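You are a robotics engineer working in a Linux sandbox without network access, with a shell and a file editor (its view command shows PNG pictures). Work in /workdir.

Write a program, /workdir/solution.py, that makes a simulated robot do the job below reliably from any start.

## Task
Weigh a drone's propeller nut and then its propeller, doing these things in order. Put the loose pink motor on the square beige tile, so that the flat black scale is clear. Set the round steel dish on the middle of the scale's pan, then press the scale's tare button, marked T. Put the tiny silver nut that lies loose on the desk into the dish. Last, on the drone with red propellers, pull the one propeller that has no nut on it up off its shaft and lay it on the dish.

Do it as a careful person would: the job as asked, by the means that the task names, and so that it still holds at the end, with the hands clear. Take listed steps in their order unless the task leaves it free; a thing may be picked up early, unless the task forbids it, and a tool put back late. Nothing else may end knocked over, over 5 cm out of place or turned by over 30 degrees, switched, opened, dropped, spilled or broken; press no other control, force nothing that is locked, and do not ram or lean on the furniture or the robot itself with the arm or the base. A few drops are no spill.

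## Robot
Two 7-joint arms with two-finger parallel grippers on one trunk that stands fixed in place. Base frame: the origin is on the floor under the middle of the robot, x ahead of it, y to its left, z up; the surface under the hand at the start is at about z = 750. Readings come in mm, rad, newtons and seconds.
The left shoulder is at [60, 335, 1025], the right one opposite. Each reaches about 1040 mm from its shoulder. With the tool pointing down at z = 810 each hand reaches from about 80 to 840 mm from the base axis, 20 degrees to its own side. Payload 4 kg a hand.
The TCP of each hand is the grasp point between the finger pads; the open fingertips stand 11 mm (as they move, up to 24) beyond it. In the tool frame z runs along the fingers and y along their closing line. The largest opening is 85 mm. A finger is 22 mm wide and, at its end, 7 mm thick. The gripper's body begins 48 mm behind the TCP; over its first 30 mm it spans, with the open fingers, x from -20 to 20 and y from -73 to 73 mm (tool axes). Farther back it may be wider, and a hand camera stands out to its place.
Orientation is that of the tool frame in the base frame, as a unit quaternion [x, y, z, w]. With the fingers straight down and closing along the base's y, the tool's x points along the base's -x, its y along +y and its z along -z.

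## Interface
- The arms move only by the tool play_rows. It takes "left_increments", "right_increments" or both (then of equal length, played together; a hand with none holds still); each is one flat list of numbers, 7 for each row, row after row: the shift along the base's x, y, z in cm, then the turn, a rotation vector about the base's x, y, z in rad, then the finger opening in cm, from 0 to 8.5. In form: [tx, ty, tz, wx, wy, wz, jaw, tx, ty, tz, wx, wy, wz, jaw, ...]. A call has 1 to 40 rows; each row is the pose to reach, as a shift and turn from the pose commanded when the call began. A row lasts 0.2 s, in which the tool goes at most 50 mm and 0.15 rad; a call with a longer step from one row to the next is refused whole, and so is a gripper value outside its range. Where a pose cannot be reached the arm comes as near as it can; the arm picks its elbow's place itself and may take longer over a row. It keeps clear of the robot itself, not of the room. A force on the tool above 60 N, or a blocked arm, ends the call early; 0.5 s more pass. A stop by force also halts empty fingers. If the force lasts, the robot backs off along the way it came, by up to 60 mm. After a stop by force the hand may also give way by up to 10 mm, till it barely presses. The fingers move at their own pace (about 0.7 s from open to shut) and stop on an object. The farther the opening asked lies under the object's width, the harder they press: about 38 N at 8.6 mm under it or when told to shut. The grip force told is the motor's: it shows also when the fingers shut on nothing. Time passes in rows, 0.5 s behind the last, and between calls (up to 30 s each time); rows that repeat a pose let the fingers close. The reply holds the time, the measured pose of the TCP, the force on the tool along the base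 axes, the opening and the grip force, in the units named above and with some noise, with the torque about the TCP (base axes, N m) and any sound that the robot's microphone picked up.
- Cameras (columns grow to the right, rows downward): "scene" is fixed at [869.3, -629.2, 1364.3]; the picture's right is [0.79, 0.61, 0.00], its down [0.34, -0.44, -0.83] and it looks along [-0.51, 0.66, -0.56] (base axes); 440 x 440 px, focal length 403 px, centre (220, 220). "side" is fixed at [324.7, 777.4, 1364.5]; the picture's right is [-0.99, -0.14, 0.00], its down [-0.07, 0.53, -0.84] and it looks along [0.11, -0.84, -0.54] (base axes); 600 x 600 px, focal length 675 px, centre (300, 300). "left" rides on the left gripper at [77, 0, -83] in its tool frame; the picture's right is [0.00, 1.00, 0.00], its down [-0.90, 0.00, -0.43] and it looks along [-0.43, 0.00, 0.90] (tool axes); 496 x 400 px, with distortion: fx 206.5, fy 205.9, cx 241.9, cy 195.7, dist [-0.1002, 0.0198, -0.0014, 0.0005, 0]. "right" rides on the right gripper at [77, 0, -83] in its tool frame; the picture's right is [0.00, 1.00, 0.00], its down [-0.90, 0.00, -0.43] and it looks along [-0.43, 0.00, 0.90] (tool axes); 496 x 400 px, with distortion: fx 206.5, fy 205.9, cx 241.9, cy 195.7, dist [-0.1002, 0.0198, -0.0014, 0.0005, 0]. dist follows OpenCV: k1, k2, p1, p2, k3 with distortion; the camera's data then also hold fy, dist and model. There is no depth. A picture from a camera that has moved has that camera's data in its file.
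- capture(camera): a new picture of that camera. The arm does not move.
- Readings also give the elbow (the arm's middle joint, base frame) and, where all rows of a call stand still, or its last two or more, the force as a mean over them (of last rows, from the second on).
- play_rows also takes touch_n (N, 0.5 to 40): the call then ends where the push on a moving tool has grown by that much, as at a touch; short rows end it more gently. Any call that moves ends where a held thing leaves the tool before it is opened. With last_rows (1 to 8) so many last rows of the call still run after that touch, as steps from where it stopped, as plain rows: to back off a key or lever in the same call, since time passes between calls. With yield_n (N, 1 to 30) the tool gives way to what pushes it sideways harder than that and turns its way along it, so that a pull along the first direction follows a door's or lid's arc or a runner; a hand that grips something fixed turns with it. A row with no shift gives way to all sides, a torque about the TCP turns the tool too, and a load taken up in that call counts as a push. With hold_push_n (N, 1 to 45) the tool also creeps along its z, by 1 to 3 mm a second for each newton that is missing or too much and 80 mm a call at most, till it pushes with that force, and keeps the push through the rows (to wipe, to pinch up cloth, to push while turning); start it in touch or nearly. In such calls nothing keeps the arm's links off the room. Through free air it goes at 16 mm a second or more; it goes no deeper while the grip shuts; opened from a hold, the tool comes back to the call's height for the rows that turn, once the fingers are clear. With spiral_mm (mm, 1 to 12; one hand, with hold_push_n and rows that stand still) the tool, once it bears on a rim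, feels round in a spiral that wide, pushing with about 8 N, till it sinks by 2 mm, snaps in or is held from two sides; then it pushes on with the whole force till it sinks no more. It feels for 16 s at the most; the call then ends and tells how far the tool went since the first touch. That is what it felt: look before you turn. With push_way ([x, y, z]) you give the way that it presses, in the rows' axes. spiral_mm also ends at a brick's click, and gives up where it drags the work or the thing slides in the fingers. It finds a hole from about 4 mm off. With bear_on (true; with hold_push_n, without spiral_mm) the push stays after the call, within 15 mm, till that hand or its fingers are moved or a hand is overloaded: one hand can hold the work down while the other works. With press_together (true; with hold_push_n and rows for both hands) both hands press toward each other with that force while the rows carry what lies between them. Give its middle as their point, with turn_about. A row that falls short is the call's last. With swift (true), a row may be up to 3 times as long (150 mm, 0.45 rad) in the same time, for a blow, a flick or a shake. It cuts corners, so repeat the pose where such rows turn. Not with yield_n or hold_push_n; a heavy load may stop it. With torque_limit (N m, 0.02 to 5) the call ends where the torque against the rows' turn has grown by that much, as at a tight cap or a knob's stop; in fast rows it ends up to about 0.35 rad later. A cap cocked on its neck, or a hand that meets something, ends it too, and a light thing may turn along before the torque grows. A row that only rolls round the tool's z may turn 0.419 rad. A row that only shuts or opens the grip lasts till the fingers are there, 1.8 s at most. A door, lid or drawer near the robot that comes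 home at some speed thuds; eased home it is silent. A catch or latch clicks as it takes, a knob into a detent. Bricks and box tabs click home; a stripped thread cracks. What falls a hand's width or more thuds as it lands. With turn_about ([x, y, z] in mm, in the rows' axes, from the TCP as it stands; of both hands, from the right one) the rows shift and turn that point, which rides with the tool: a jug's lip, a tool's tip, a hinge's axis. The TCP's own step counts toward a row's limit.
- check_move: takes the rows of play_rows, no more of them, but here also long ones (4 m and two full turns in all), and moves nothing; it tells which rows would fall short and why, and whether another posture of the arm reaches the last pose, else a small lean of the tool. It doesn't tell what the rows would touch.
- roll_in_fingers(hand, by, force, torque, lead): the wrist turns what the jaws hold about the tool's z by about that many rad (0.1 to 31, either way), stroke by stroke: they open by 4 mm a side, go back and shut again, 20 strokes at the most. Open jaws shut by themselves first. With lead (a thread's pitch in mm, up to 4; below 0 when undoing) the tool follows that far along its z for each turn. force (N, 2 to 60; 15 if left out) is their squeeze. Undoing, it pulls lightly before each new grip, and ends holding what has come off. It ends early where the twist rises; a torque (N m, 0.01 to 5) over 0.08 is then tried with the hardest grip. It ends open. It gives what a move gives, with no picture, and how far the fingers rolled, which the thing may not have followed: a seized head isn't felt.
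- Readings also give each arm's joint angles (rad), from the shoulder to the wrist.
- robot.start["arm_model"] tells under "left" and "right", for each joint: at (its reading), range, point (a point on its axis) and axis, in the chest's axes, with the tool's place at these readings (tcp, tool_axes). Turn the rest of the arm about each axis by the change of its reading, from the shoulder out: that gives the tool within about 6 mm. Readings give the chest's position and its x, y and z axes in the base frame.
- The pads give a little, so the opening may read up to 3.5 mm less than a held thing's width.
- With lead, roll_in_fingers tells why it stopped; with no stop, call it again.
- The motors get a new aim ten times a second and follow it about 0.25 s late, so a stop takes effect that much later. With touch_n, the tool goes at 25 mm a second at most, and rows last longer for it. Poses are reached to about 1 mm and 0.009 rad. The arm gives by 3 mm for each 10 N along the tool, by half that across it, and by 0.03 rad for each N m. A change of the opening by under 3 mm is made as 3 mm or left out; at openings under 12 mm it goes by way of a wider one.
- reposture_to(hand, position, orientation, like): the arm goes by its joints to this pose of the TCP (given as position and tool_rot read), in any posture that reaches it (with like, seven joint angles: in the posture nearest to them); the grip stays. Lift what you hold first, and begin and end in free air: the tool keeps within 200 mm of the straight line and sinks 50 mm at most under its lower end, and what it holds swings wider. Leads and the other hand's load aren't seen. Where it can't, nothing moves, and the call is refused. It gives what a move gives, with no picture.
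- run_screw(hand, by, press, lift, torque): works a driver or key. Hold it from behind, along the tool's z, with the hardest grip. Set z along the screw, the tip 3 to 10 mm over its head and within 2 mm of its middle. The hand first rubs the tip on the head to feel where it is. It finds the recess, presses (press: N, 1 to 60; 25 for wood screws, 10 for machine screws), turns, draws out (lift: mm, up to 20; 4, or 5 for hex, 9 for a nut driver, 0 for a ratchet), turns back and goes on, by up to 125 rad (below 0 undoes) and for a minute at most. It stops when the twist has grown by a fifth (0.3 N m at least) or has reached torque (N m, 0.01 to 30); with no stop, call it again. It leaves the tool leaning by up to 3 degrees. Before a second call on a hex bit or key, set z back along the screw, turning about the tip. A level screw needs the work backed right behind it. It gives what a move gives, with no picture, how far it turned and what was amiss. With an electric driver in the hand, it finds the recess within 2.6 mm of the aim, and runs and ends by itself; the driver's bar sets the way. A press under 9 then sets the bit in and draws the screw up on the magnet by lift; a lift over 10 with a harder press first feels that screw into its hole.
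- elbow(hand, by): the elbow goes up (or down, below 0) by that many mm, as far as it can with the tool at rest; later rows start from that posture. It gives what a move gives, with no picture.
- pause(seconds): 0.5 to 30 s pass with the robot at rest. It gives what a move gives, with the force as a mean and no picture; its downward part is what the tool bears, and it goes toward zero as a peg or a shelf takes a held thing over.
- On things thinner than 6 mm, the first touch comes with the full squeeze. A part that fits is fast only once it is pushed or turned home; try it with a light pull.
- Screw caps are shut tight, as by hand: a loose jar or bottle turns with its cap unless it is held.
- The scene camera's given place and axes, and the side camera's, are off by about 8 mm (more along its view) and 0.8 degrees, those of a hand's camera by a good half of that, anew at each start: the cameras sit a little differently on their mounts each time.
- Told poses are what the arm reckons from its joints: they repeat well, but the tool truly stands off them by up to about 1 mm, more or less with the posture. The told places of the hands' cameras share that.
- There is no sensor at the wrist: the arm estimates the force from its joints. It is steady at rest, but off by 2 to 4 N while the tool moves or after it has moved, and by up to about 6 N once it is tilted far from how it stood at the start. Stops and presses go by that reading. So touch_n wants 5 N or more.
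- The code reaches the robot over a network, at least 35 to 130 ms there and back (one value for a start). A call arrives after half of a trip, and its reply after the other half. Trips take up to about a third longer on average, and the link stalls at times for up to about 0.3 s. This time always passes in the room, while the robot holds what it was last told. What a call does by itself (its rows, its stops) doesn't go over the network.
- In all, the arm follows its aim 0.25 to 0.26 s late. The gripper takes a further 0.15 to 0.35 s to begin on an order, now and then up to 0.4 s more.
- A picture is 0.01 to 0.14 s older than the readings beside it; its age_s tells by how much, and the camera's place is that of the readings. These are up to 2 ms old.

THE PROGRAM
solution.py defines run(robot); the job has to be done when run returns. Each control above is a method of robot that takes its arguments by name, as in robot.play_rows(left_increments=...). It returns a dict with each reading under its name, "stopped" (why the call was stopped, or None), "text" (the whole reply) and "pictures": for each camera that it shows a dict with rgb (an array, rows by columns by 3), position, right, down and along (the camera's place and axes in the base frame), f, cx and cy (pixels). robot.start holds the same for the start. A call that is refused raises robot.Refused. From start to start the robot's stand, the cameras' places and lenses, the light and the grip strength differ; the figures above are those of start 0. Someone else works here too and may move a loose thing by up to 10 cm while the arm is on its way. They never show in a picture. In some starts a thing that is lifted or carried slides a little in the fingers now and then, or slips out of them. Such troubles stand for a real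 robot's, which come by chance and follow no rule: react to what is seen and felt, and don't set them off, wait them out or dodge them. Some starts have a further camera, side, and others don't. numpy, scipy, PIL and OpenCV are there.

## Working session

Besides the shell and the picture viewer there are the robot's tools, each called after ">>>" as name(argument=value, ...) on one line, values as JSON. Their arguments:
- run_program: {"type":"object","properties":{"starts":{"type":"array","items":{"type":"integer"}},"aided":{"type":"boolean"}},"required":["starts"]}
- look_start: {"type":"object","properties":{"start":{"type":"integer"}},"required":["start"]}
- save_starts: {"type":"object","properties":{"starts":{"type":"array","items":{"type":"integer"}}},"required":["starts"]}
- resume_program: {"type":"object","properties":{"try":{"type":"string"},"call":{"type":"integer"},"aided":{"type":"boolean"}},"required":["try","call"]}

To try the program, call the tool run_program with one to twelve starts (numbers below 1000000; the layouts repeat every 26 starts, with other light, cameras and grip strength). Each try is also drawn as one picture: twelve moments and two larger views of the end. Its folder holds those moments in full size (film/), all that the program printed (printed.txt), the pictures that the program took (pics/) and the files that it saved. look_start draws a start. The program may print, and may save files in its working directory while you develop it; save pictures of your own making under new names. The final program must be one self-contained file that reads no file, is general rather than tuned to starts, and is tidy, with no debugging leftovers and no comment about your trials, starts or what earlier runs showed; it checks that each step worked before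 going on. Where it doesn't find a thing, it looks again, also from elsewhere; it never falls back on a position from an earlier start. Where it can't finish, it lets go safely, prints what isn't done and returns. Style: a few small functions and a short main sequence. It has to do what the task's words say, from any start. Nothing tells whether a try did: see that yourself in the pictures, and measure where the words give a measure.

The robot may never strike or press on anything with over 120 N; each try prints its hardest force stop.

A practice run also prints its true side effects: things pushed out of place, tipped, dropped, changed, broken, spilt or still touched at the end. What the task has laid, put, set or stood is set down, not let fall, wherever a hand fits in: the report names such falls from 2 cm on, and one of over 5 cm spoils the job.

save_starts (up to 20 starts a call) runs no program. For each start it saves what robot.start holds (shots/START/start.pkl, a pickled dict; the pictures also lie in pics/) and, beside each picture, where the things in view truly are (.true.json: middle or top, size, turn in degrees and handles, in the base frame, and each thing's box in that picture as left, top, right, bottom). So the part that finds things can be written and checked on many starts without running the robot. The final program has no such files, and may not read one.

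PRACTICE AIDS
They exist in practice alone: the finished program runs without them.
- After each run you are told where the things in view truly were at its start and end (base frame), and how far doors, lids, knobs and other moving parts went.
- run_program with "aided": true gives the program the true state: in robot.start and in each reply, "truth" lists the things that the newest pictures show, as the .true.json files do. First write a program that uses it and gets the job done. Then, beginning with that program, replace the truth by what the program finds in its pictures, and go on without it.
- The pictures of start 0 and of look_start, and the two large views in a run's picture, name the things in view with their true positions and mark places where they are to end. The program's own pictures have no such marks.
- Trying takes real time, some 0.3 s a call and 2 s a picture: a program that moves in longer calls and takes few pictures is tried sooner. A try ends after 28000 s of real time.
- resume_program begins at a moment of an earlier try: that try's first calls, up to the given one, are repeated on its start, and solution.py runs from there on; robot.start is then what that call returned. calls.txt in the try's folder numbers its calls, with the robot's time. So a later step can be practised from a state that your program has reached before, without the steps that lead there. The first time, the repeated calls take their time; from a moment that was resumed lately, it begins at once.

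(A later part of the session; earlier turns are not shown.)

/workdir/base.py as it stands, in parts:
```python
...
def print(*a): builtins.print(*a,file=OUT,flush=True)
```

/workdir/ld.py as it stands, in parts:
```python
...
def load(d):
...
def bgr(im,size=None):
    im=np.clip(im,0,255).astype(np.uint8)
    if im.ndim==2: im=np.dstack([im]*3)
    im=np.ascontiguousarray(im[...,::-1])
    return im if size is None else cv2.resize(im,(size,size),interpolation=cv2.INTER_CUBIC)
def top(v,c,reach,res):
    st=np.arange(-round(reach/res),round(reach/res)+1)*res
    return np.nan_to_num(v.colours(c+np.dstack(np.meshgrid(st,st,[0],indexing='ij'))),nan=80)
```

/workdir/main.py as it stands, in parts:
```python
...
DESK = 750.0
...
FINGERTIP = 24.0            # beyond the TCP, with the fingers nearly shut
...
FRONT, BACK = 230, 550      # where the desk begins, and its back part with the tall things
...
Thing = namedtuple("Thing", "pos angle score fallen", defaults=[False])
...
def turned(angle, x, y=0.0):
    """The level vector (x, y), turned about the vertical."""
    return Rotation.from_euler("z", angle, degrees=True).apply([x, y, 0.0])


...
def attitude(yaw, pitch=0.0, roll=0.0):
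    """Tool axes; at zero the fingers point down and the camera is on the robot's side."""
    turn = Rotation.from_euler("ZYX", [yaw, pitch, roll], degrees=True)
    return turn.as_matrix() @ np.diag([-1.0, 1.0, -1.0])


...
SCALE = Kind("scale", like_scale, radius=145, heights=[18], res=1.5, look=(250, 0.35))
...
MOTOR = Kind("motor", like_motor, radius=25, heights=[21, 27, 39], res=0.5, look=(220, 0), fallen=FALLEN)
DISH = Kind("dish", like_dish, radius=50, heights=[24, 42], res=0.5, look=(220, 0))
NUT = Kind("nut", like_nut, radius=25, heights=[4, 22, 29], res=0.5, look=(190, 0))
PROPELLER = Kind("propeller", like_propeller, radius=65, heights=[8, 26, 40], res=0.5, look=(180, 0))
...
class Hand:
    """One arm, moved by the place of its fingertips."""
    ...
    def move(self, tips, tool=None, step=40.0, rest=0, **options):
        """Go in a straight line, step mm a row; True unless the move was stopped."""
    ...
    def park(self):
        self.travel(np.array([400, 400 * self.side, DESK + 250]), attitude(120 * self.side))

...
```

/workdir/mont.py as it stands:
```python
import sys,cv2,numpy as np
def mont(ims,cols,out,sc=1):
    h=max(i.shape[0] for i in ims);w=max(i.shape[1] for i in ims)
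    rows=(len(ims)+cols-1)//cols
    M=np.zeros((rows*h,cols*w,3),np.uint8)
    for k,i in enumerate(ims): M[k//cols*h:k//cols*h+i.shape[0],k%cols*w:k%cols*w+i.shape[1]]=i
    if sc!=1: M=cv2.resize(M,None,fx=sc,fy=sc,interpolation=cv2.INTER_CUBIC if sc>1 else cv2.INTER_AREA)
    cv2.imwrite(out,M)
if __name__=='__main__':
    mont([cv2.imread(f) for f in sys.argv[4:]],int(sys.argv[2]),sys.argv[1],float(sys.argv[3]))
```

```bash
cd /workdir && python -c "
import pickle,numpy as np
s=pickle.load(open('shots/0/start.pkl','rb'))
import pprint
pprint.pprint(s['arm_model']['left'])
"
cat main.py > solution.py; cat >> solution.py <<'EOF'

def run(robot):
    left, right = Hand(robot, "left"), Hand(robot, "right")
    right.park()
    left.move(np.array([370,170,960.]),attitude(160,10))
    for tips,tool in [((310,120,778),attitude(160,28)),((310,120,778),attitude(230,28)),((310,120,778),attitude(90,28)),((410,120,778),attitude(160,28))]:
        shift = np.array(tips) - left.tips - FINGERTIP * (tool - left.tool)[:, 2]
        turn = Rotation.from_matrix(tool @ left.tool.T).as_rotvec()
        r=robot.check_move(left_increments=[float(v) for v in (*shift/10,*turn,4.8)])
        print({k:v for k,v in r.items() if k!='pictures'})
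EOF
```

```text
{'at': [-0.03403, 0.22393, -0.52255, 1.52175, 0.11153, 1.42558, 2.64819],
 'axis': [[0.0, 0.0, -1.0],
          [-0.034, 0.9994, 0.0],
          [0.222, 0.0075, 0.975],
          [0.4569, 0.8826, -0.1108],
          [0.8712, -0.4692, -0.1445],
          [0.474, 0.8805, -0.0008],
          [-0.0002, -0.0007, -1.0]],
 'point': [[60.0, 330.0, -128.4],
           [59.8, 335.4, 0.0],
           [106.3, 343.3, 205.1],
           [150.1, 339.3, 411.0],
           [328.8, 235.9, 381.5],
           [421.0, 186.0, 366.2],
           [420.8, 185.7, 198.8]],
 'range': [[-3.05433, 3.05433],
           [-2.19911, 2.19911],
           [-3.05433, 3.05433],
           [0.03491, 2.53073],
           [-3.05433, 3.05433],
           [-2.04204, 2.04204],
           [-3.05433, 3.05433]],
 'slides': [False, False, False, False, False, False, False],
 'tcp': [420.8, 185.6, 56.7],
 'tool_axes': [[-1.0, 0.0005, 0.0002],
               [0.0005, 1.0, -0.0007],
               [-0.0002, -0.0007, -1.0]]}
```

>>> run_program(starts=[2], aided=true)

```text
start 2: the program ran to its end; ended at 11 s after 7 calls; force stops 0; side effects: none; picture: runs/022_start2/film.png
truly, at the start (base frame, mm): spare 2306 motor middle [390.0, 100.0, 774.0], turned -90.0 degrees; ceramic charging tile top [750.0, 40.0, 756.0], turned -90.0 degrees; parts dish middle [380.0, 290.0, 762.0], turned -90.0 degrees; kitchen scale pan top [398.0, 100.0, 768.0], turned -90.0 degrees; kitchen scale tare button middle [294.0, 45.0, 769.0], slid to -0.0 (shut 0.0, open 2.0); propeller nut middle [410.0, -50.0, 754.0], turned -90.0 degrees; nut dish top [380.0, 290.0, 757.0], turned -90.0 degrees; red drone nose starboard motor middle [365.0, -191.0, 776.0], turned to 0.0 degrees (shut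 0.0, open 360.0); propeller nut middle [497.0, -213.0, 794.0], turned -90.0 degrees; red tail starboard propeller middle [494.0, -201.0, 786.0], turned -90.0 degrees; red drone tail starboard motor middle [497.0, -213.0, 776.0], turned to -0.3 degrees (shut 0.0, open 360.0); red drone power socket middle [515.0, -301.0, 807.0], turned to 8.0 degrees (shut -15.0, open 45.0); tied strap bundle middle [481.0, -153.0, 770.0], turned -88.0 degrees; red drone nose strap tab middle [427.0, -253.0, 796.0], turned to -0.0 degrees (shut 0.0, open 70.0); second speaker middle [678.0, -100.0, 837.0], turned -86.0 degrees; neck strap middle [580.0, -140.0, 763.0], its own corners [[589.0, -11.0, 751.0], [520.0, -99.0, 753.0], [520.0, -99.0, 774.0], [592.0, -11.0, 772.0]], 36% lying open
truly, at the end (base frame, mm): spare 2306 motor middle [390.0, 100.0, 774.0], turned -90.0 degrees; ceramic charging tile top [750.0, 40.0, 756.0], turned -90.0 degrees; parts dish middle [380.0, 290.0, 762.0], turned -90.0 degrees; kitchen scale pan top [398.0, 100.0, 768.0], turned -90.0 degrees; kitchen scale tare button middle [294.0, 45.0, 769.0], slid to -0.0 (shut 0.0, open 2.0); propeller nut middle [410.0, -50.0, 754.0], turned -90.0 degrees; nut dish top [380.0, 290.0, 757.0], turned -90.0 degrees; red drone nose starboard motor middle [365.0, -191.0, 776.0], turned to 0.0 degrees (shut 0.0, open 360.0); spare 2306 motor bell middle [398.0, 100.0, 787.0], turned to 0.0 degrees (shut 0.0, open 360.0); propeller nut middle [373.0, -424.0, 795.0], turned -90.0 degrees; kitchen scale middle [380.0, 100.0, 759.0], turned -90.0 degrees; amber nose starboard propeller middle [377.0, -412.0, 788.0], turned -90.0 degrees; propeller nut middle [468.0, -391.0, 793.0], turned -90.0 degrees; propeller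 nut middle [336.0, -369.0, 793.0], turned -89.0 degrees; amber drone nose strap tab middle [434.0, -507.0, 810.0], turned to -0.0 degrees (shut 0.0, open 70.0); red drone tail strap tab middle [457.0, -335.0, 797.0], turned to -0.0 degrees (shut 0.0, open 70.0)
truly, parts that move: kitchen scale tare button slides from 0 (shut) to 2 (open) mm: -0 at the start, -0 to -0 on the way, -0 at the end; red drone nose starboard motor turns from 0 (shut) to 360 (open) degrees: 0 at the start, 0 to 0 on the way, 0 at the end; red drone tail starboard motor turns from 0 (shut) to 360 (open) degrees: -0.3 at the start, -0.3 to -0.3 on the way, -0.3 at the end; red drone power socket turns from -15 (shut) to 45 (open) degrees: 8 at the start, 8 to 8 on the way, 8 at the end; red drone nose strap tab turns from 0 (shut) to 70 (open) degrees: -0 at the start, -0 to -0 on the way, -0 at the end; amber drone nose strap tab turns from 0 (shut) to 70 (open) degrees: -0 at the start, -0 to -0 on the way, -0 at the end; red drone tail strap tab turns from 0 (shut) to 70 (open) degrees: -0 at the start, -0 to -0 on the way, -0 at the end; spare 2306 motor bell turns from 0 (shut) to 360 (open) degrees: 0 at the start, 0 to 0 on the way, 0 at the end
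w is in reach': '', 'truth': [{'name': 'spare 2306 motor', 'centre': [390.0, 100.0, 774.0], 'size': [22.0, 39.0, 12.0], 'yaw': -90.0, 'tilt': 0, 'foot_top_z': [768.0, 780.0]}, {'name': 'ceramic charging tile', 'top': [750.0, 40.0, 756.0], 'size': [100.0, 100.0], 'yaw': -90.0}, {'name': 'parts dish', 'centre': [380.0, 290.0, 762.0], 'size': [84.0, 82.0, 24.0], 'yaw': -90.0, 'tilt': 0, 'foot_top_z': [750.0, 774.0]}, {'name': 'kitchen scale pan', 'top': [398.0, 100.0, 768.0], 'size': [146.0, 140.0], 'yaw': -90.0}, {'name': 'kitchen scale tare button', 'centre': [294.0, 45.0, 769.0], 'handles': [[294.0, 45.0, 771.0]], 'moves': 'slides', 'axis': [0.0, 0.0, -1.0], 'now': -0.0, 'shut_open': [0.0, 2.0]}, {'name': 'propeller nut', 'centre': [410.0, -50.0, 754.0], 'size': [8.0, 10.0, 7.0], 'yaw': -90.0, 'tilt': 0, 'foot_top_z': [750.0, 757.0]}, {'name': 'nut dish', 'top': [380.0, 290.0, 757.0], 'size': [49.0, 49.0], 'yaw': -90.0}, {'name': 'red drone nose starboard motor', 'centre': [365.0, -191.0, 776.0], 'moves': 'turns', 'axis': [0.0, 0.0, 1.0], 'pivot': [365.0, -191.0, 755.0], 'now': 0.0, 'shut_open': [0.0, 360.0]}, {'name': 'spare 2306 motor bell', 'centre': [398.0, 100.0, 787.0], 'moves': 'turns', 'axis': [0.0, 0.0, 1.0], 'pivot': [398.0, 100.0, 766.0], 'now': 0.0, 'shut_open': [0.0, 360.0]}, {'name': 'propeller nut', 'centre': [373.0, -424.0, 795.0], 'size': [8.0, 10.0, 7.0], 'yaw': -90.0, 'tilt': 0, 'foot_top_z': [792.0, 799.0]}, {'name': 'kitchen scale', 'centre': [380.0, 100.0, 759.0], 'size': [170.0, 220.0, 18.0], 'yaw': -90.0, 'tilt': 0, 'foot_top_z': [750.0, 768.0]}, {'name': 'amber nose starboard propeller', 'centre': [377.0, -412.0, 788.0], 'size': [103.0, 111.0, 8.0], 'yaw': -90.0, 'tilt': 0, 'foot_top_z': [784.0, 792.0]}, {'name': 'propeller nut', 'centre': [468.0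, -391.0, 793.0], 'size': [8.0, 10.0, 7.0], 'yaw': -90.0, 'tilt': 0, 'foot_top_z': [790.0, 797.0]}, {'name': 'propeller nut', 'centre': [336.0, -369.0, 793.0], 'size': [8.0, 10.0, 7.0], 'yaw': -89.0, 'tilt': 0, 'foot_top_z': [789.0, 797.0]}, {'name': 'amber drone nose strap tab', 'centre': [434.0, -507.0, 810.0], 'handles': [[429.0, -538.0, 832.0]], 'moves': 'turns', 'axis': [-0.99, 0.16, 0.0], 'pivot': [437.0, -492.0, 785.0], 'now': -0.0, 'shut_open': [0.0, 70.0]}, {'name': 'red drone tail strap tab', 'centre': [457.0, -335.0, 797.0], 'handles': [[462.0, -304.0, 814.0]], 'moves': 'turns', 'axis': [0.99, -0.16, 0.0], 'pivot': [454.0, -356.0, 776.0], 'now': -0.0, 'shut_open': [0.0, 70.0]}]}
```

```bash
cd /workdir && cut -c1-700 runs/022_start2/printed.txt
```

```text
{'stopped': None, 'text': 'left hand would fall short: row 1 (row 1: joint 4 at its end (1 is at the shoulder); short by 58.0 mm and 0.105 rad; no clear posture reaches the last pose from here; it does with the tool turned by [0.209, -0.087, 0.122] rad about the base axes)', 'left hand would fall short': 'row 1 (row 1: joint 4 at its end (1 is at the shoulder); short by 58.0 mm and 0.105 rad; no clear posture reaches the last pose from here; it does with the tool turned by [0.209, -0.087, 0.122] rad about the base axes)', 'truth': [{'name': 'spare 2306 motor', 'centre': [390.0, 100.0, 774.0], 'size': [22.0, 39.0, 12.0], 'yaw': -90.0, 'tilt': 0, 'foot_top_z': [768.0, 780.0]}, {'name': 'cerami
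{'stopped': None, 'text': 'every row is in reach', 'every row is in reach': '', 'truth': [{'name': 'spare 2306 motor', 'centre': [390.0, 100.0, 774.0], 'size': [22.0, 39.0, 12.0], 'yaw': -90.0, 'tilt': 0, 'foot_top_z': [768.0, 780.0]}, {'name': 'ceramic charging tile', 'top': [750.0, 40.0, 756.0], 'size': [100.0, 100.0], 'yaw': -90.0}, {'name': 'parts dish', 'centre': [380.0, 290.0, 762.0], 'size': [84.0, 82.0, 24.0], 'yaw': -90.0, 'tilt': 0, 'foot_top_z': [750.0, 774.0]}, {'name': 'kitchen scale pan', 'top': [398.0, 100.0, 768.0], 'size': [146.0, 140.0], 'yaw': -90.0}, {'name': 'kitchen scale tare button', 'centre': [294.0, 45.0, 769.0], 'handles': [[294.0, 45.0, 771.0]], 'moves': 'slides',
{'stopped': None, 'text': 'every row is in reach', 'every row is in reach': '', 'truth': [{'name': 'spare 2306 motor', 'centre': [390.0, 100.0, 774.0], 'size': [22.0, 39.0, 12.0], 'yaw': -90.0, 'tilt': 0, 'foot_top_z': [768.0, 780.0]}, {'name': 'ceramic charging tile', 'top': [750.0, 40.0, 756.0], 'size': [100.0, 100.0], 'yaw': -90.0}, {'name': 'parts dish', 'centre': [380.0, 290.0, 762.0], 'size': [84.0, 82.0, 24.0], 'yaw': -90.0, 'tilt': 0, 'foot_top_z': [750.0, 774.0]}, {'name': 'kitchen scale pan', 'top': [398.0, 100.0, 768.0], 'size': [146.0, 140.0], 'yaw': -90.0}, {'name': 'kitchen scale tare button', 'centre': [294.0, 45.0, 769.0], 'handles': [[294.0, 45.0, 771.0]], 'moves': 'slides',
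{'stopped': None, 'text': 'every row is in reach', 'every row is in reach': '', 'truth': [{'name': 'spare 2306 motor', 'centre': [390.0, 100.0, 774.0], 'size': [22.0, 39.0, 12.0], 'yaw': -90.0, 'tilt': 0, 'foot_top_z': [768.0, 780.0]}, {'name': 'ceramic charging tile', 'top': [750.0, 40.0, 756.0], 'size': [100.0, 100.0], 'yaw': -90.0}, {'name': 'parts dish', 'centre': [380.0, 290.0, 762.0], 'size': [84.0, 82.0, 24.0], 'yaw': -90.0, 'tilt': 0, 'foot_top_z': [750.0, 774.0]}, {'name': 'kitchen scale pan', 'top': [398.0, 100.0, 768.0], 'size': [146.0, 140.0], 'yaw': -90.0}, {'name': 'kitchen scale tare button', 'centre': [294.0, 45.0, 769.0], 'handles': [[294.0, 45.0, 771.0]], 'moves': 'slides',
```

```bash
cd /workdir && cat > t13.py <<'EOF'
from main import *
np.set_printoptions(precision=0,suppress=True,linewidth=200)
def wd(tips,tool,side):
    w=tips-(309.5+24)*tool[:,2]
    return np.linalg.norm(w-[60,335*side,1025])
mount=np.array([77,0,-83-24.])
def places(c,z):
    for off in (0,0),(50,0),(0,50),(-50,0),(0,-50):
        for r in 0,50,100:
            for a in range(0,360,15):
                yield off,np.r_[c[0]+off[0],c[1]+off[1],z]+turned(a,r)
def look(spot,kind,side):
    h,asl=kind.look
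    tool=attitude(160*side,28 if spot[0]>BACK else 5+40*asl)
    return spot+h*np.array([-asl,0,1])-tool@mount,tool
def rep(name,c,z,f,side):
    res={}
    for off,p in places(c,z):
        d=min(wd(t,T,side) for t,T in f(p))
        res.setdefault(off,[]).append((d,*p[:2]))
    print(name,*[f'{k}: min {np.array(min(v))} bad {np.mean([x[0]<245 for x in v]):.2f} |' for k,v in res.items()])
def g(fn,m):
    def f(p):
        G=fn(Thing(p,0,1),m);t=p+G.offset
        return [(t,G.tool),(np.r_[t[:2],DESK+G.carry],G.tool)]
    return f
rep('motor',(398,50),789,g(grasp_motor,0),1)
rep('motor look',(398,50),789,lambda p:[look(p,MOTOR,1)],1)
for m in range(3): rep('dish%d'%m,(380,240),774,g(grasp_dish,m),1)
rep('dish look',(380,240),774,lambda p:[look(p,DISH,1)],1)
rep('scale look',(398,50),768,lambda p:[look(p,SCALE,1)],1)
rep('button',(294,-5),768,lambda p:[(p,attitude(160))],1)
rep('nut',(410,-100),754,g(grasp_nut,0),-1)
rep('nut look',(410,-100),754,lambda p:[look(p,NUT,-1)],-1)
rep('prop',(365,-241),790,g(grasp_propeller,0),-1)
rep('prop look',(365,-241),790,lambda p:[look(p,PROPELLER,-1)],-1)
EOF
python t13.py; grep -h "TRUE" runs/0{0,1,2}*/out.txt | awk '{print $2}' | sort | uniq -c; python - <<'EOF'
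import glob,re,numpy as np
# moves by the other person: a jump of a thing while not held
for f in sorted(glob.glob('/workdir/runs/*/out.txt')):
    last={};w=85
    for l in open(f):
        m=re.search(r' w ([\d.]+) ([\d.]+)',l)
        if m: w,F=float(m[1]),float(m[2]); 
        if m and F>3: last={}
        m=re.match(r'\s+TRUE (\w+) \[(.*?)\] (\S+)',l)
        if m:
            p=np.array(eval(m[2]))
            if m[1] in last and np.linalg.norm(p-last[m[1]])>15: print(f.split('/')[-2],m[1],last[m[1]],p,m[3],round(np.linalg.norm(p-last[m[1]])))
            last[m[1]]=p
EOF
```

```text
motor (0, 0): min [206. 327. 121.] bad 0.08 | (50, 0): min [239. 377. 121.] bad 0.04 | (0, 50): min [170. 327. 171.] bad 0.22 | (-50, 0): min [177. 298. 137.] bad 0.22 | (0, -50): min [245. 348.  87.] bad 0.01 |
motor look (0, 0): min [324. 327. 121.] bad 0.00 | (50, 0): min [354. 377. 121.] bad 0.00 | (0, 50): min [299. 327. 171.] bad 0.00 | (-50, 0): min [300. 277. 121.] bad 0.00 | (0, -50): min [355. 327.  71.] bad 0.00 |
dish0 (0, 0): min [258. 283. 214.] bad 0.00 | (50, 0): min [307. 333. 214.] bad 0.00 | (0, 50): min [270. 283. 264.] bad 0.00 | (-50, 0): min [210. 233. 214.] bad 0.08 | (0, -50): min [252. 280. 190.] bad 0.00 |
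dish1 (0, 0): min [375. 280. 240.] bad 0.00 | (50, 0): min [425. 330. 240.] bad 0.00 | (0, 50): min [373. 280. 290.] bad 0.00 | (-50, 0): min [326. 230. 240.] bad 0.00 | (0, -50): min [382. 283. 216.] bad 0.00 |
dish2 (0, 0): min [108. 280. 240.] bad 0.79 | (50, 0): min [155. 330. 240.] bad 0.28 | (0, 50): min [115. 283. 264.] bad 0.75 | (-50, 0): min [ 67. 230. 240.] bad 0.94 | (0, -50): min [112. 283. 216.] bad 0.76 |
dish look (0, 0): min [233. 283. 266.] bad 0.04 | (50, 0): min [265. 333. 266.] bad 0.00 | (0, 50): min [228. 280. 290.] bad 0.07 | (-50, 0): min [209. 233. 266.] bad 0.18 | (0, -50): min [244. 293. 240.] bad 0.01 |
scale look (0, 0): min [243. 348. 137.] bad 0.03 | (50, 0): min [261. 398. 137.] bad 0.00 | (0, 50): min [216. 348. 187.] bad 0.08 | (-50, 0): min [232. 322. 147.] bad 0.04 | (0, -50): min [276. 372.  97.] bad 0.00 |
button (0, 0): min [322. 244.  82.] bad 0.00 | (50, 0): min [352. 273.  66.] bad 0.00 | (0, 50): min [284. 223. 116.] bad 0.00 | (-50, 0): min [297. 194.  82.] bad 0.00 | (0, -50): min [363. 244.  32.] bad 0.00 |
nut (0, 0): min [ 328.  323. -150.] bad 0.00 | (50, 0): min [ 369.  373. -150.] bad 0.00 | (0, 50): min [ 358.  339. -121.] bad 0.00 | (-50, 0): min [ 289.  289. -171.] bad 0.00 | (0, -50): min [ 303.  323. -200.] bad 0.00 |
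nut look (0, 0): min [ 268.  339. -171.] bad 0.00 | (50, 0): min [ 303.  373. -150.] bad 0.00 | (0, 50): min [ 296.  339. -121.] bad 0.00 | (-50, 0): min [ 236.  289. -171.] bad 0.04 | (0, -50): min [ 243.  323. -200.] bad 0.01 |
prop (0, 0): min [ 231.  268. -267.] bad 0.04 | (50, 0): min [ 276.  318. -267.] bad 0.00 | (0, 50): min [ 247.  278. -241.] bad 0.00 | (-50, 0): min [ 188.  218. -267.] bad 0.18 | (0, -50): min [ 223.  265. -291.] bad 0.06 |
prop look (0, 0): min [ 205.  268. -267.] bad 0.17 | (50, 0): min [ 237.  318. -267.] bad 0.04 | (0, 50): min [ 217.  278. -241.] bad 0.08 | (-50, 0): min [ 181.  218. -267.] bad 0.64 | (0, -50): min [ 200.  265. -291.] bad 0.19 |
    194 dish
    295 motor
    197 nut
     43 pan
    152 prop
    121 shaft
   1077 tile
    171 {'name':
010_start3 motor [389.  51. 788.] [597.  16. 756.] -96.0 213
015_start18 motor [390.  49. 789.] [665.  25. 760.] 145.0 278
015_start20 motor [390. 100. 774.] [430.  35. 774.] -39.0 76
015_start20 motor [432.  35. 788.] [629.  52. 760.] -4.0 200
015_start21 motor [440.  49. 788.] [708. -10. 785.] -142.0 274
015_start21 motor [713.  -3. 785.] [724.  60. 760.] 97.0 69
015_start22 motor [390. 101. 788.] [577.  29. 760.] -50.0 202
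016_start18 motor [390.  49. 789.] [440.  40. 774.] -92.0 53
016_start18 motor [440.  40. 774.] [377.  67. 774.] -105.0 69
016_start18 dish [380. 241. 805.] [381. 190. 762.] -77.0 67
016_start18 nut [ 409. -100.  803.] [408. -88. 754.] -91.0 50
016_start18 prop [ 358. -249.  821.] [378. -72. 754.] -104.0 190
016_start20 motor [389.  99. 787.] [556.  77. 756.] -84.0 171
016_start20 dish [381. 291. 804.] [391. 202. 774.] -83.0 94
016_start20 nut [410. -50. 803.] [402.  45. 772.] -89.0 100
016_start20 prop [ 358. -200.  821.] [ 369. -163.  757.] -87.0 75
016_start21 motor [440.  50. 774.] [369. 113. 774.] -114.0 95
016_start21 motor [369. 113. 788.] [426.  99. 774.] -118.0 60
016_start21 dish [431. 241. 804.] [438. 153. 773.] -88.0 94
016_start21 nut [ 460. -100.  802.] [488. -36. 754.] -52.0 85
016_start22 motor [390. 100. 788.] [677.  39. 756.] -85.0 295
016_start22 dish [382. 292. 805.] [390. 207. 772.] -78.0 92
016_start22 nut [411. -50. 803.] [413. -34. 754.] -99.0 52
017_start23 motor [440.  50. 788.] [711.  10. 770.] -75.0 275
017_start24 motor [389. 100. 788.] [759. -15. 764.] 76.0 388
017_start24 motor [742.  35. 782.] [754.   3. 765.] 40.0 38
017_start24 dish [381. 291. 803.] [392. 142. 780.] -87.0 151
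017_start24 nut [410. -50. 803.] [412. -16. 754.] -89.0 60
017_start24 prop [ 358. -199.  821.] [394.  93. 793.] -77.0 296
017_start25 motor [390.  99. 789.] [630.  56. 760.] -87.0 246
017_start25 dish [381. 291. 804.] [387. 254. 762.] -103.0 56
017_start25 nut [411. -50. 803.] [427. -51. 754.] 178.0 52
017_start25 prop [ 357. -200.  822.] [358.  44. 772.] -136.0 249
017_start26 motor [389.  50. 788.] [606.   3. 756.] -45.0 224
017_start26 dish [380. 241. 804.] [384. 186. 762.] -92.0 69
017_start26 nut [ 411. -100.  803.] [ 406. -105.  754.] -90.0 50
017_start26 prop [ 358. -249.  823.] [356. -82. 754.] -109.0 181
020_start23 motor [440.  49. 788.] [816. -13. 776.] -86.0 381
020_start23 motor [816. -14. 776.] [856. -62. 764.] 137.0 64
020_start24 motor [389.  99. 788.] [557.  69. 756.] -96.0 174
020_start24 motor [557.  69. 786.] [645.  57. 756.] -100.0 94
020_start27 motor [440.  50. 774.] [378. 100. 774.] -115.0 80
020_start27 motor [378. 100. 788.] [651. -36. 761.] 43.0 306
020_start28 motor [390.  98. 788.] [604.  93. 760.] 146.0 216
020_start28 motor [409. 105. 788.] [681.  45. 776.] 80.0 279
020_start28 motor [681.  45. 776.] [691.  17. 760.] -37.0 34
021_start23 motor [440.  50. 789.] [573.  24. 756.] -89.0 139
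021_start23 motor [573.  24. 788.] [649. -21. 760.] 12.0 93
021_start27 motor [440.  50. 774.] [355.  97. 774.] -112.0 97
021_start27 motor [355.  96. 788.] [692. -14. 770.] -117.0 355
021_start28 motor [390. 100. 774.] [301. 121. 774.] -97.0 91
021_start29 motor [389.  49. 788.] [610.  14. 756.] -97.0 226
021_start29 motor [614.  10. 787.] [664.   8. 756.] -88.0 59
```

```bash
cd /workdir && for f in runs/*/out.txt; do if grep -q "left the tool" $f; then echo "== $f"; grep -B4 -A3 "left the tool" $f | grep -v "TRUE tile" | cut -c1-220; fi; done
```

```text
== runs/008_start7/out.txt
right t 83.7 to [ 405.6 -238.4  806.9] err [0.  0.  0.1] w 13.5 31.7 F [-0.2  0.6  2.1] None []
    TRUE {'name': 'red nose starboard propeller', 'centre': [409.0, -249.0, 786.0], 'yaw': -93.0, 'tilt': 1, 'foot_top_z': [781.0, 791.0]}
right t 85.5 to [ 405.6 -238.4  837. ] err [-0.1 -0.6  0. ] w 13.5 31.4 F [-0.8  0.4  0.6] None ['heard: pop']
    TRUE {'name': 'red nose starboard propeller', 'centre': [409.0, -250.0, 816.0], 'yaw': -93.0, 'tilt': 1, 'foot_top_z': [811.0, 821.0]}
right t 87.7 to [438.22  52.08 832.19] err [ 0.08  0.22 -0.19] w 3.9 0.0 F [-0.1  0.5 -0.1] stopped in row 8 (right hand): the held thing left the tool; the commanded pose is now the measured one ['stopped in row 8 (righ
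    TRUE {'name': 'red nose starboard propeller', 'centre': [575.0, -52.0, 754.0], 'yaw': -44.0, 'tilt': 0, 'foot_top_z': [750.0, 758.0]}
right t 89.9 to [438.22  52.08 816.19] err [-0.22  0.22 -0.49] w 3.9 0.0 F [0.  1.  0.3] None []
    TRUE {'name': 'red nose starboard propeller', 'centre': [575.0, -52.0, 754.0], 'yaw': -44.0, 'tilt': 0, 'foot_top_z': [750.0, 758.0]}
== runs/010_start3/out.txt
  28 l 58.0 [388.1, 53.9, 800.8] d [ 0.1 -0.   9. ] w 48.3 0.0 Fz 0.5
  29 l 59.8 [388.2, 54.1, 801.0] d [0. 0. 0.] w 28.9 31.3 Fz 0.9
  30 l 61.1 [387.4, 54.0, 814.7] d [-0.1 -0.1 14.2] w 28.9 31.7 Fz -0.3
      TRUE motor [389.0, 51.0, 788.0] -89.0 0
  31 l 64.1 [664.2, 6.2, 815.3] d [352.  -60.1   0.5] w 20.4 0.1 Fz 0.9 stopped in row 12 (left hand): the held thing left the tool; the commanded 
      TRUE motor [597.0, 16.0, 756.0] -96.0 0
  32 l 65.9 [664.4, 6.5, 815.3] d [0. 0. 0.] w 48.3 0.0 Fz 1.5
== runs/016_start18/out.txt
  237 r 521.1 [386.2, -74.5, 774.2] d [ -0.3  -0.1 -84.7] w 22.4 0.0 Fz -2.0 stopped in row 39 (right hand): the force on the tool changed by as much as
  238 r 521.9 [386.0, -74.3, 776.5] d [ 0.1 -0.1  2. ] w 22.0 0.0 Fz -3.6
  239 r 523.5 [386.0, -74.5, 776.3] d [0. 0. 0.] w 13.2 11.4 Fz -3.6
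      TRUE prop [376.0, -69.0, 754.0] -111.0 5
  240 r 526.8 [385.9, -74.3, 840.0] d [-0.   0.1 63.7] w 7.3 0.0 Fz -0.9 stopped in row 13 (right hand): the held thing left the tool; the commanded
      TRUE dish [400.0, 53.0, 780.0] -76.0 0
      TRUE pan [399.0, 49.0, 768.0] -89.0 None
      TRUE nut [399.0, 53.0, 779.0] -90.0 0
--
  252 r 561.6 [392.2, -76.2, 774.3] d [  0.5  -0.4 -83.2] w 22.4 0.1 Fz -0.9 stopped in row 39 (right hand): the force on the tool changed by as much as
  253 r 562.4 [392.1, -76.4, 776.3] d [ 0.  -0.1  2. ] w 22.4 0.1 Fz -2.2
  254 r 564.0 [392.1, -76.5, 776.3] d [0. 0. 0.] w 13.6 13.5 Fz -2.2
      TRUE prop [382.0, -72.0, 754.0] -112.0 0
  255 r 566.8 [392.2, -76.2, 835.3] d [ 0.  -0.  63.7] w 6.8 0.0 Fz -0.2 stopped in row 13 (right hand): the held thing left the tool; the commanded
      TRUE dish [401.0, 56.0, 780.0] -75.0 0
      TRUE pan [400.0, 48.0, 768.0] -88.0 None
      TRUE nut [400.0, 57.0, 779.0] -89.0 0
== runs/020_start23/out.txt
  88 l 193.0 [820.0, -8.5, 788.2] d [0. 0. 0.] w 29.2 34.6 Fz 2.5
      TRUE motor [816.0, -14.0, 776.0] -85.0 77
  89 l 194.8 [820.3, -8.7, 815.0] d [ 0.1 -0.1 27. ] w 17.8 0.0 Fz -0.4 stopped in row 6 (left hand): the held thing left the tool; the commanded p
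      TRUE motor [856.0, -62.0, 764.0] 137.0 106
--
  107 l 245.4 [854.5, -43.1, 791.0] d [0. 0. 0.] w 25.5 19.8 Fz 2.0
      TRUE motor [857.0, -61.0, 763.0] 139.0 102
  108 l 246.4 [854.2, -42.8, 802.8] d [ 0.  -0.  24.2] w 18.9 0.0 Fz -1.2 stopped in row 3 (left hand): the held thing left the tool; the commanded p
      TRUE motor [861.0, -74.0, 760.0] 87.0 76
== runs/021_start29/out.txt
  42 l 92.6 [608.3, 14.6, 773.8] d [  0.3  -0.2 -61.4] w 48.5 0.3 Fz 2.3 stopped in row 38 (left hand): the force on the tool changed by as much as 
  43 l 93.4 [608.3, 15.8, 782.4] d [0.  0.1 9. ] w 48.5 0.0 Fz -2.8
  44 l 95.2 [608.1, 15.1, 782.9] d [0. 0. 0.] w 28.4 26.8 Fz -0.9
      TRUE motor [610.0, 13.0, 756.0] -97.0 0
  45 l 96.9 [608.2, 14.4, 810.6] d [ 0.1  0.  32.3] w 19.1 0.1 Fz 0.1 stopped in row 7 (left hand): the held thing left the tool; the commanded p
      TRUE motor [610.0, 12.0, 756.0] -99.0 0
  46 l 98.8 [608.4, 14.9, 810.6] d [0. 0. 0.] w 48.5 0.1 Fz -0.7
  47 l 100.4 [607.9, 14.6, 870.9] d [ 0.  0. 60.] w 48.5 0.1 Fz -3.0
--
  54 l 114.5 [607.8, 13.7, 824.6] d [  -0.2   -0.5 -146.3] w 48.5 0.1 Fz 2.6
  55 l 122.8 [608.2, 13.2, 773.9] d [ -0.    0.2 -61.4] w 48.5 0.6 Fz 1.0 stopped in row 39 (left hand): the force on the tool changed by as much as 
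  56 l 123.9 [608.6, 14.5, 782.7] d [0.1 0.1 9. ] w 48.5 0.2 Fz -1.9
  57 l 125.7 [608.2, 14.3, 782.5] d [0. 0. 0.] w 28.4 26.2 Fz -1.6
  58 l 127.0 [608.0, 13.0, 801.4] d [-0.1  0.  32.7] w 19.5 0.3 Fz -1.7 stopped in row 5 (left hand): the held thing left the tool; the commanded p
      TRUE motor [614.0, 10.0, 756.0] -98.0 0
  59 l 128.6 [608.0, 13.2, 801.3] d [0. 0. 0.] w 47.5 0.0 Fz -2.1
  60 l 130.2 [608.0, 13.4, 861.7] d [ 0.  0. 60.] w 47.5 0.1 Fz 1.0
```

```bash
cd /workdir && grep -v "TRUE tile" runs/015_start20/out.txt | sed -n 38,60p | cut -c1-200; cat ld.py; python - <<'EOF'
from ld import *
import cv2
L=load('runs/021_start28')
print(len(L),type(L[0]))
EOF
```

```text
  27 l 46.6 [387.0, 102.4, 885.1] d [ 0.  0. 60.] w 48.4 0.1 Fz -1.8
  28 l 47.8 [386.6, 103.3, 971.3] d [ 0.  0. 86.] w 85.2 0.1 Fz -1.4
  29 l 49.7 [612.9, 46.5, 971.0] d [225.3 -56.4  -0.1] w 85.2 0.1 Fz -0.9
  30 l 50.7 [611.5, 47.1, 967.2] d [-1.   0.4 -4.2] w 85.2 0.1 Fz -0.4
  look 9 [ 640.2   39.1 1071.7]
  SEE tile 1 0.87 [750.  39. 756.] 0
  32 l 51.6 [611.2, 47.3, 970.7] d [0.  0.  4.1] w 85.2 0.0 Fz -1.4
  33 l 53.9 [333.7, 121.9, 973.9] d [-277.5   74.7    3.2] w 85.2 0.1 Fz -1.0
  34 l 56.9 [333.5, 121.8, 919.1] d [  0.    0.1 -54.7] w 85.2 0.0 Fz -0.5
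  look 10 [ 397.7  101.5 1004.5]
  SEE motor 1 1.00 [437.8  36.8 777. ] 0
  36 l 61.2 [374.0, 59.7, 918.8] d [ 40.2 -62.3   0. ] w 85.2 0.0 Fz -0.6
  37 l 62.4 [373.8, 59.8, 907.4] d [ -0.3  -0.2 -11.6] w 85.2 0.0 Fz -0.8
  look 11 [438.1  38.7 992.4]
  SEE motor 1 1.04 [435.3  40.8 789. ] 0
  39 l 65.9 [424.5, 43.8, 904.6] d [ 51.  -15.2  -2.7] w 48.4 0.0 Fz 0.1
  40 l 69.8 [425.2, 44.9, 824.8] d [  0.3   0.8 -79.4] w 48.4 0.0 Fz 0.0
  look 12 [453.5  37.  929.4]
  SEE motor 1 0.93 [434.3  40.8 789. ] 0
  42 l 75.6 [424.9, 44.4, 791.8] d [ -0.4  -0.3 -61.6] w 48.4 0.2 Fz -0.2 stopped in row 25 (left hand): the force on the tool changed by as much as 
      TRUE motor [430.0, 35.0, 774.0] -40.0 10
  43 l 76.3 [425.1, 44.8, 800.3] d [-0.1  0.   9. ] w 48.4 0.1 Fz -2.3
      TRUE motor [431.0, 36.0, 774.0] -41.0 0
import pickle,types,numpy as np,cv2,glob,sys,importlib
from mont import mont
np.set_printoptions(precision=1,suppress=True,linewidth=200)
import main as M
from main import *
NAMES={'spare 2306 motor':'motor','parts dish':'dish','propeller nut':'nut','red nose starboard propeller':'prop','kitchen scale pan':'pan','ceramic charging tile':'tile','red drone nose starboard motor':'shaft'}
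def load(d):
    L=pickle.load(open(d+'/log.pkl','rb'));tr={}
    for e in L: tr[e['name']]=e['trim']
    V=[];T={}
    for e in L:
        v=View(e['pic'],types.SimpleNamespace(tips=e['tips'],tool=e['tool'],mount=e['mount'],trim=tr[e['name']],width=e.get('width',85)))
        v.tag=e['tag'];v.name=e['name'];T=dict(T)
        for t in (e['truth'] or [])[::-1]:
            n=NAMES.get(t['name']);c=t.get('centre',t.get('top'))
            if not n or (n=='nut' and c[2]>790 and c[1]<-140): continue
            T[n]=np.array(c,float)
        v.T=T;V.append(v)
    for v in V[::-1]:
        for k in T: v.T.setdefault(k,T[k])
        T=v.T
    return V
def bgr(im,size=None):
    im=np.clip(im,0,255).astype(np.uint8)
    if im.ndim==2: im=np.dstack([im]*3)
    im=np.ascontiguousarray(im[...,::-1])
    return im if size is None else cv2.resize(im,(size,size),interpolation=cv2.INTER_CUBIC)
def top(v,c,reach,res):
    st=np.arange(-round(reach/res),round(reach/res)+1)*res
    return np.nan_to_num(v.colours(c+np.dstack(np.meshgrid(st,st,[0],indexing='ij'))),nan=80)
23 <class 'main.View'>
```

```bash
cd /workdir && python - <<'EOF'
from ld import *
V=load('runs/015_start20');W=load('runs/021_start28')
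ims=[bgr(top(V[12],np.array([435,41,772.]),45,.25),400),bgr(top(W[12],np.array([309,119.5,772.]),45,.25),400),bgr(V[12].rgb)]
cv2.imwrite('v/a1.png',np.hstack(ims))
EOF
```

```text
(no output)
```

View /workdir/v/a1.png

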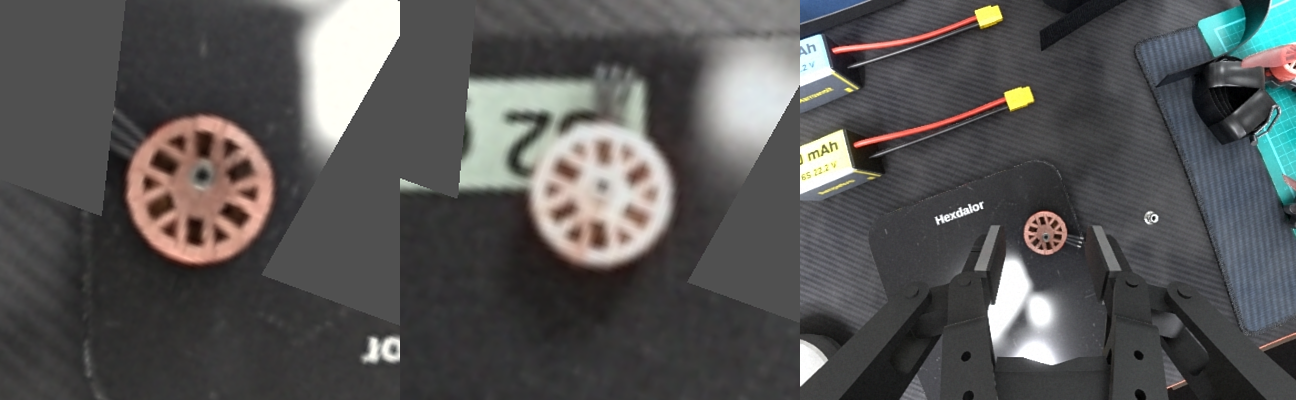

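```bash
cd /workdir && python - <<'EOF'
from ld import *
W=load('runs/021_start28')
ims=[bgr(W[11].rgb),bgr(top(W[11],np.array([320,100,768.]),100,.5),400)]
cv2.imwrite('v/a1.png',np.hstack(ims))
EOF
```

```text
(no output)
```

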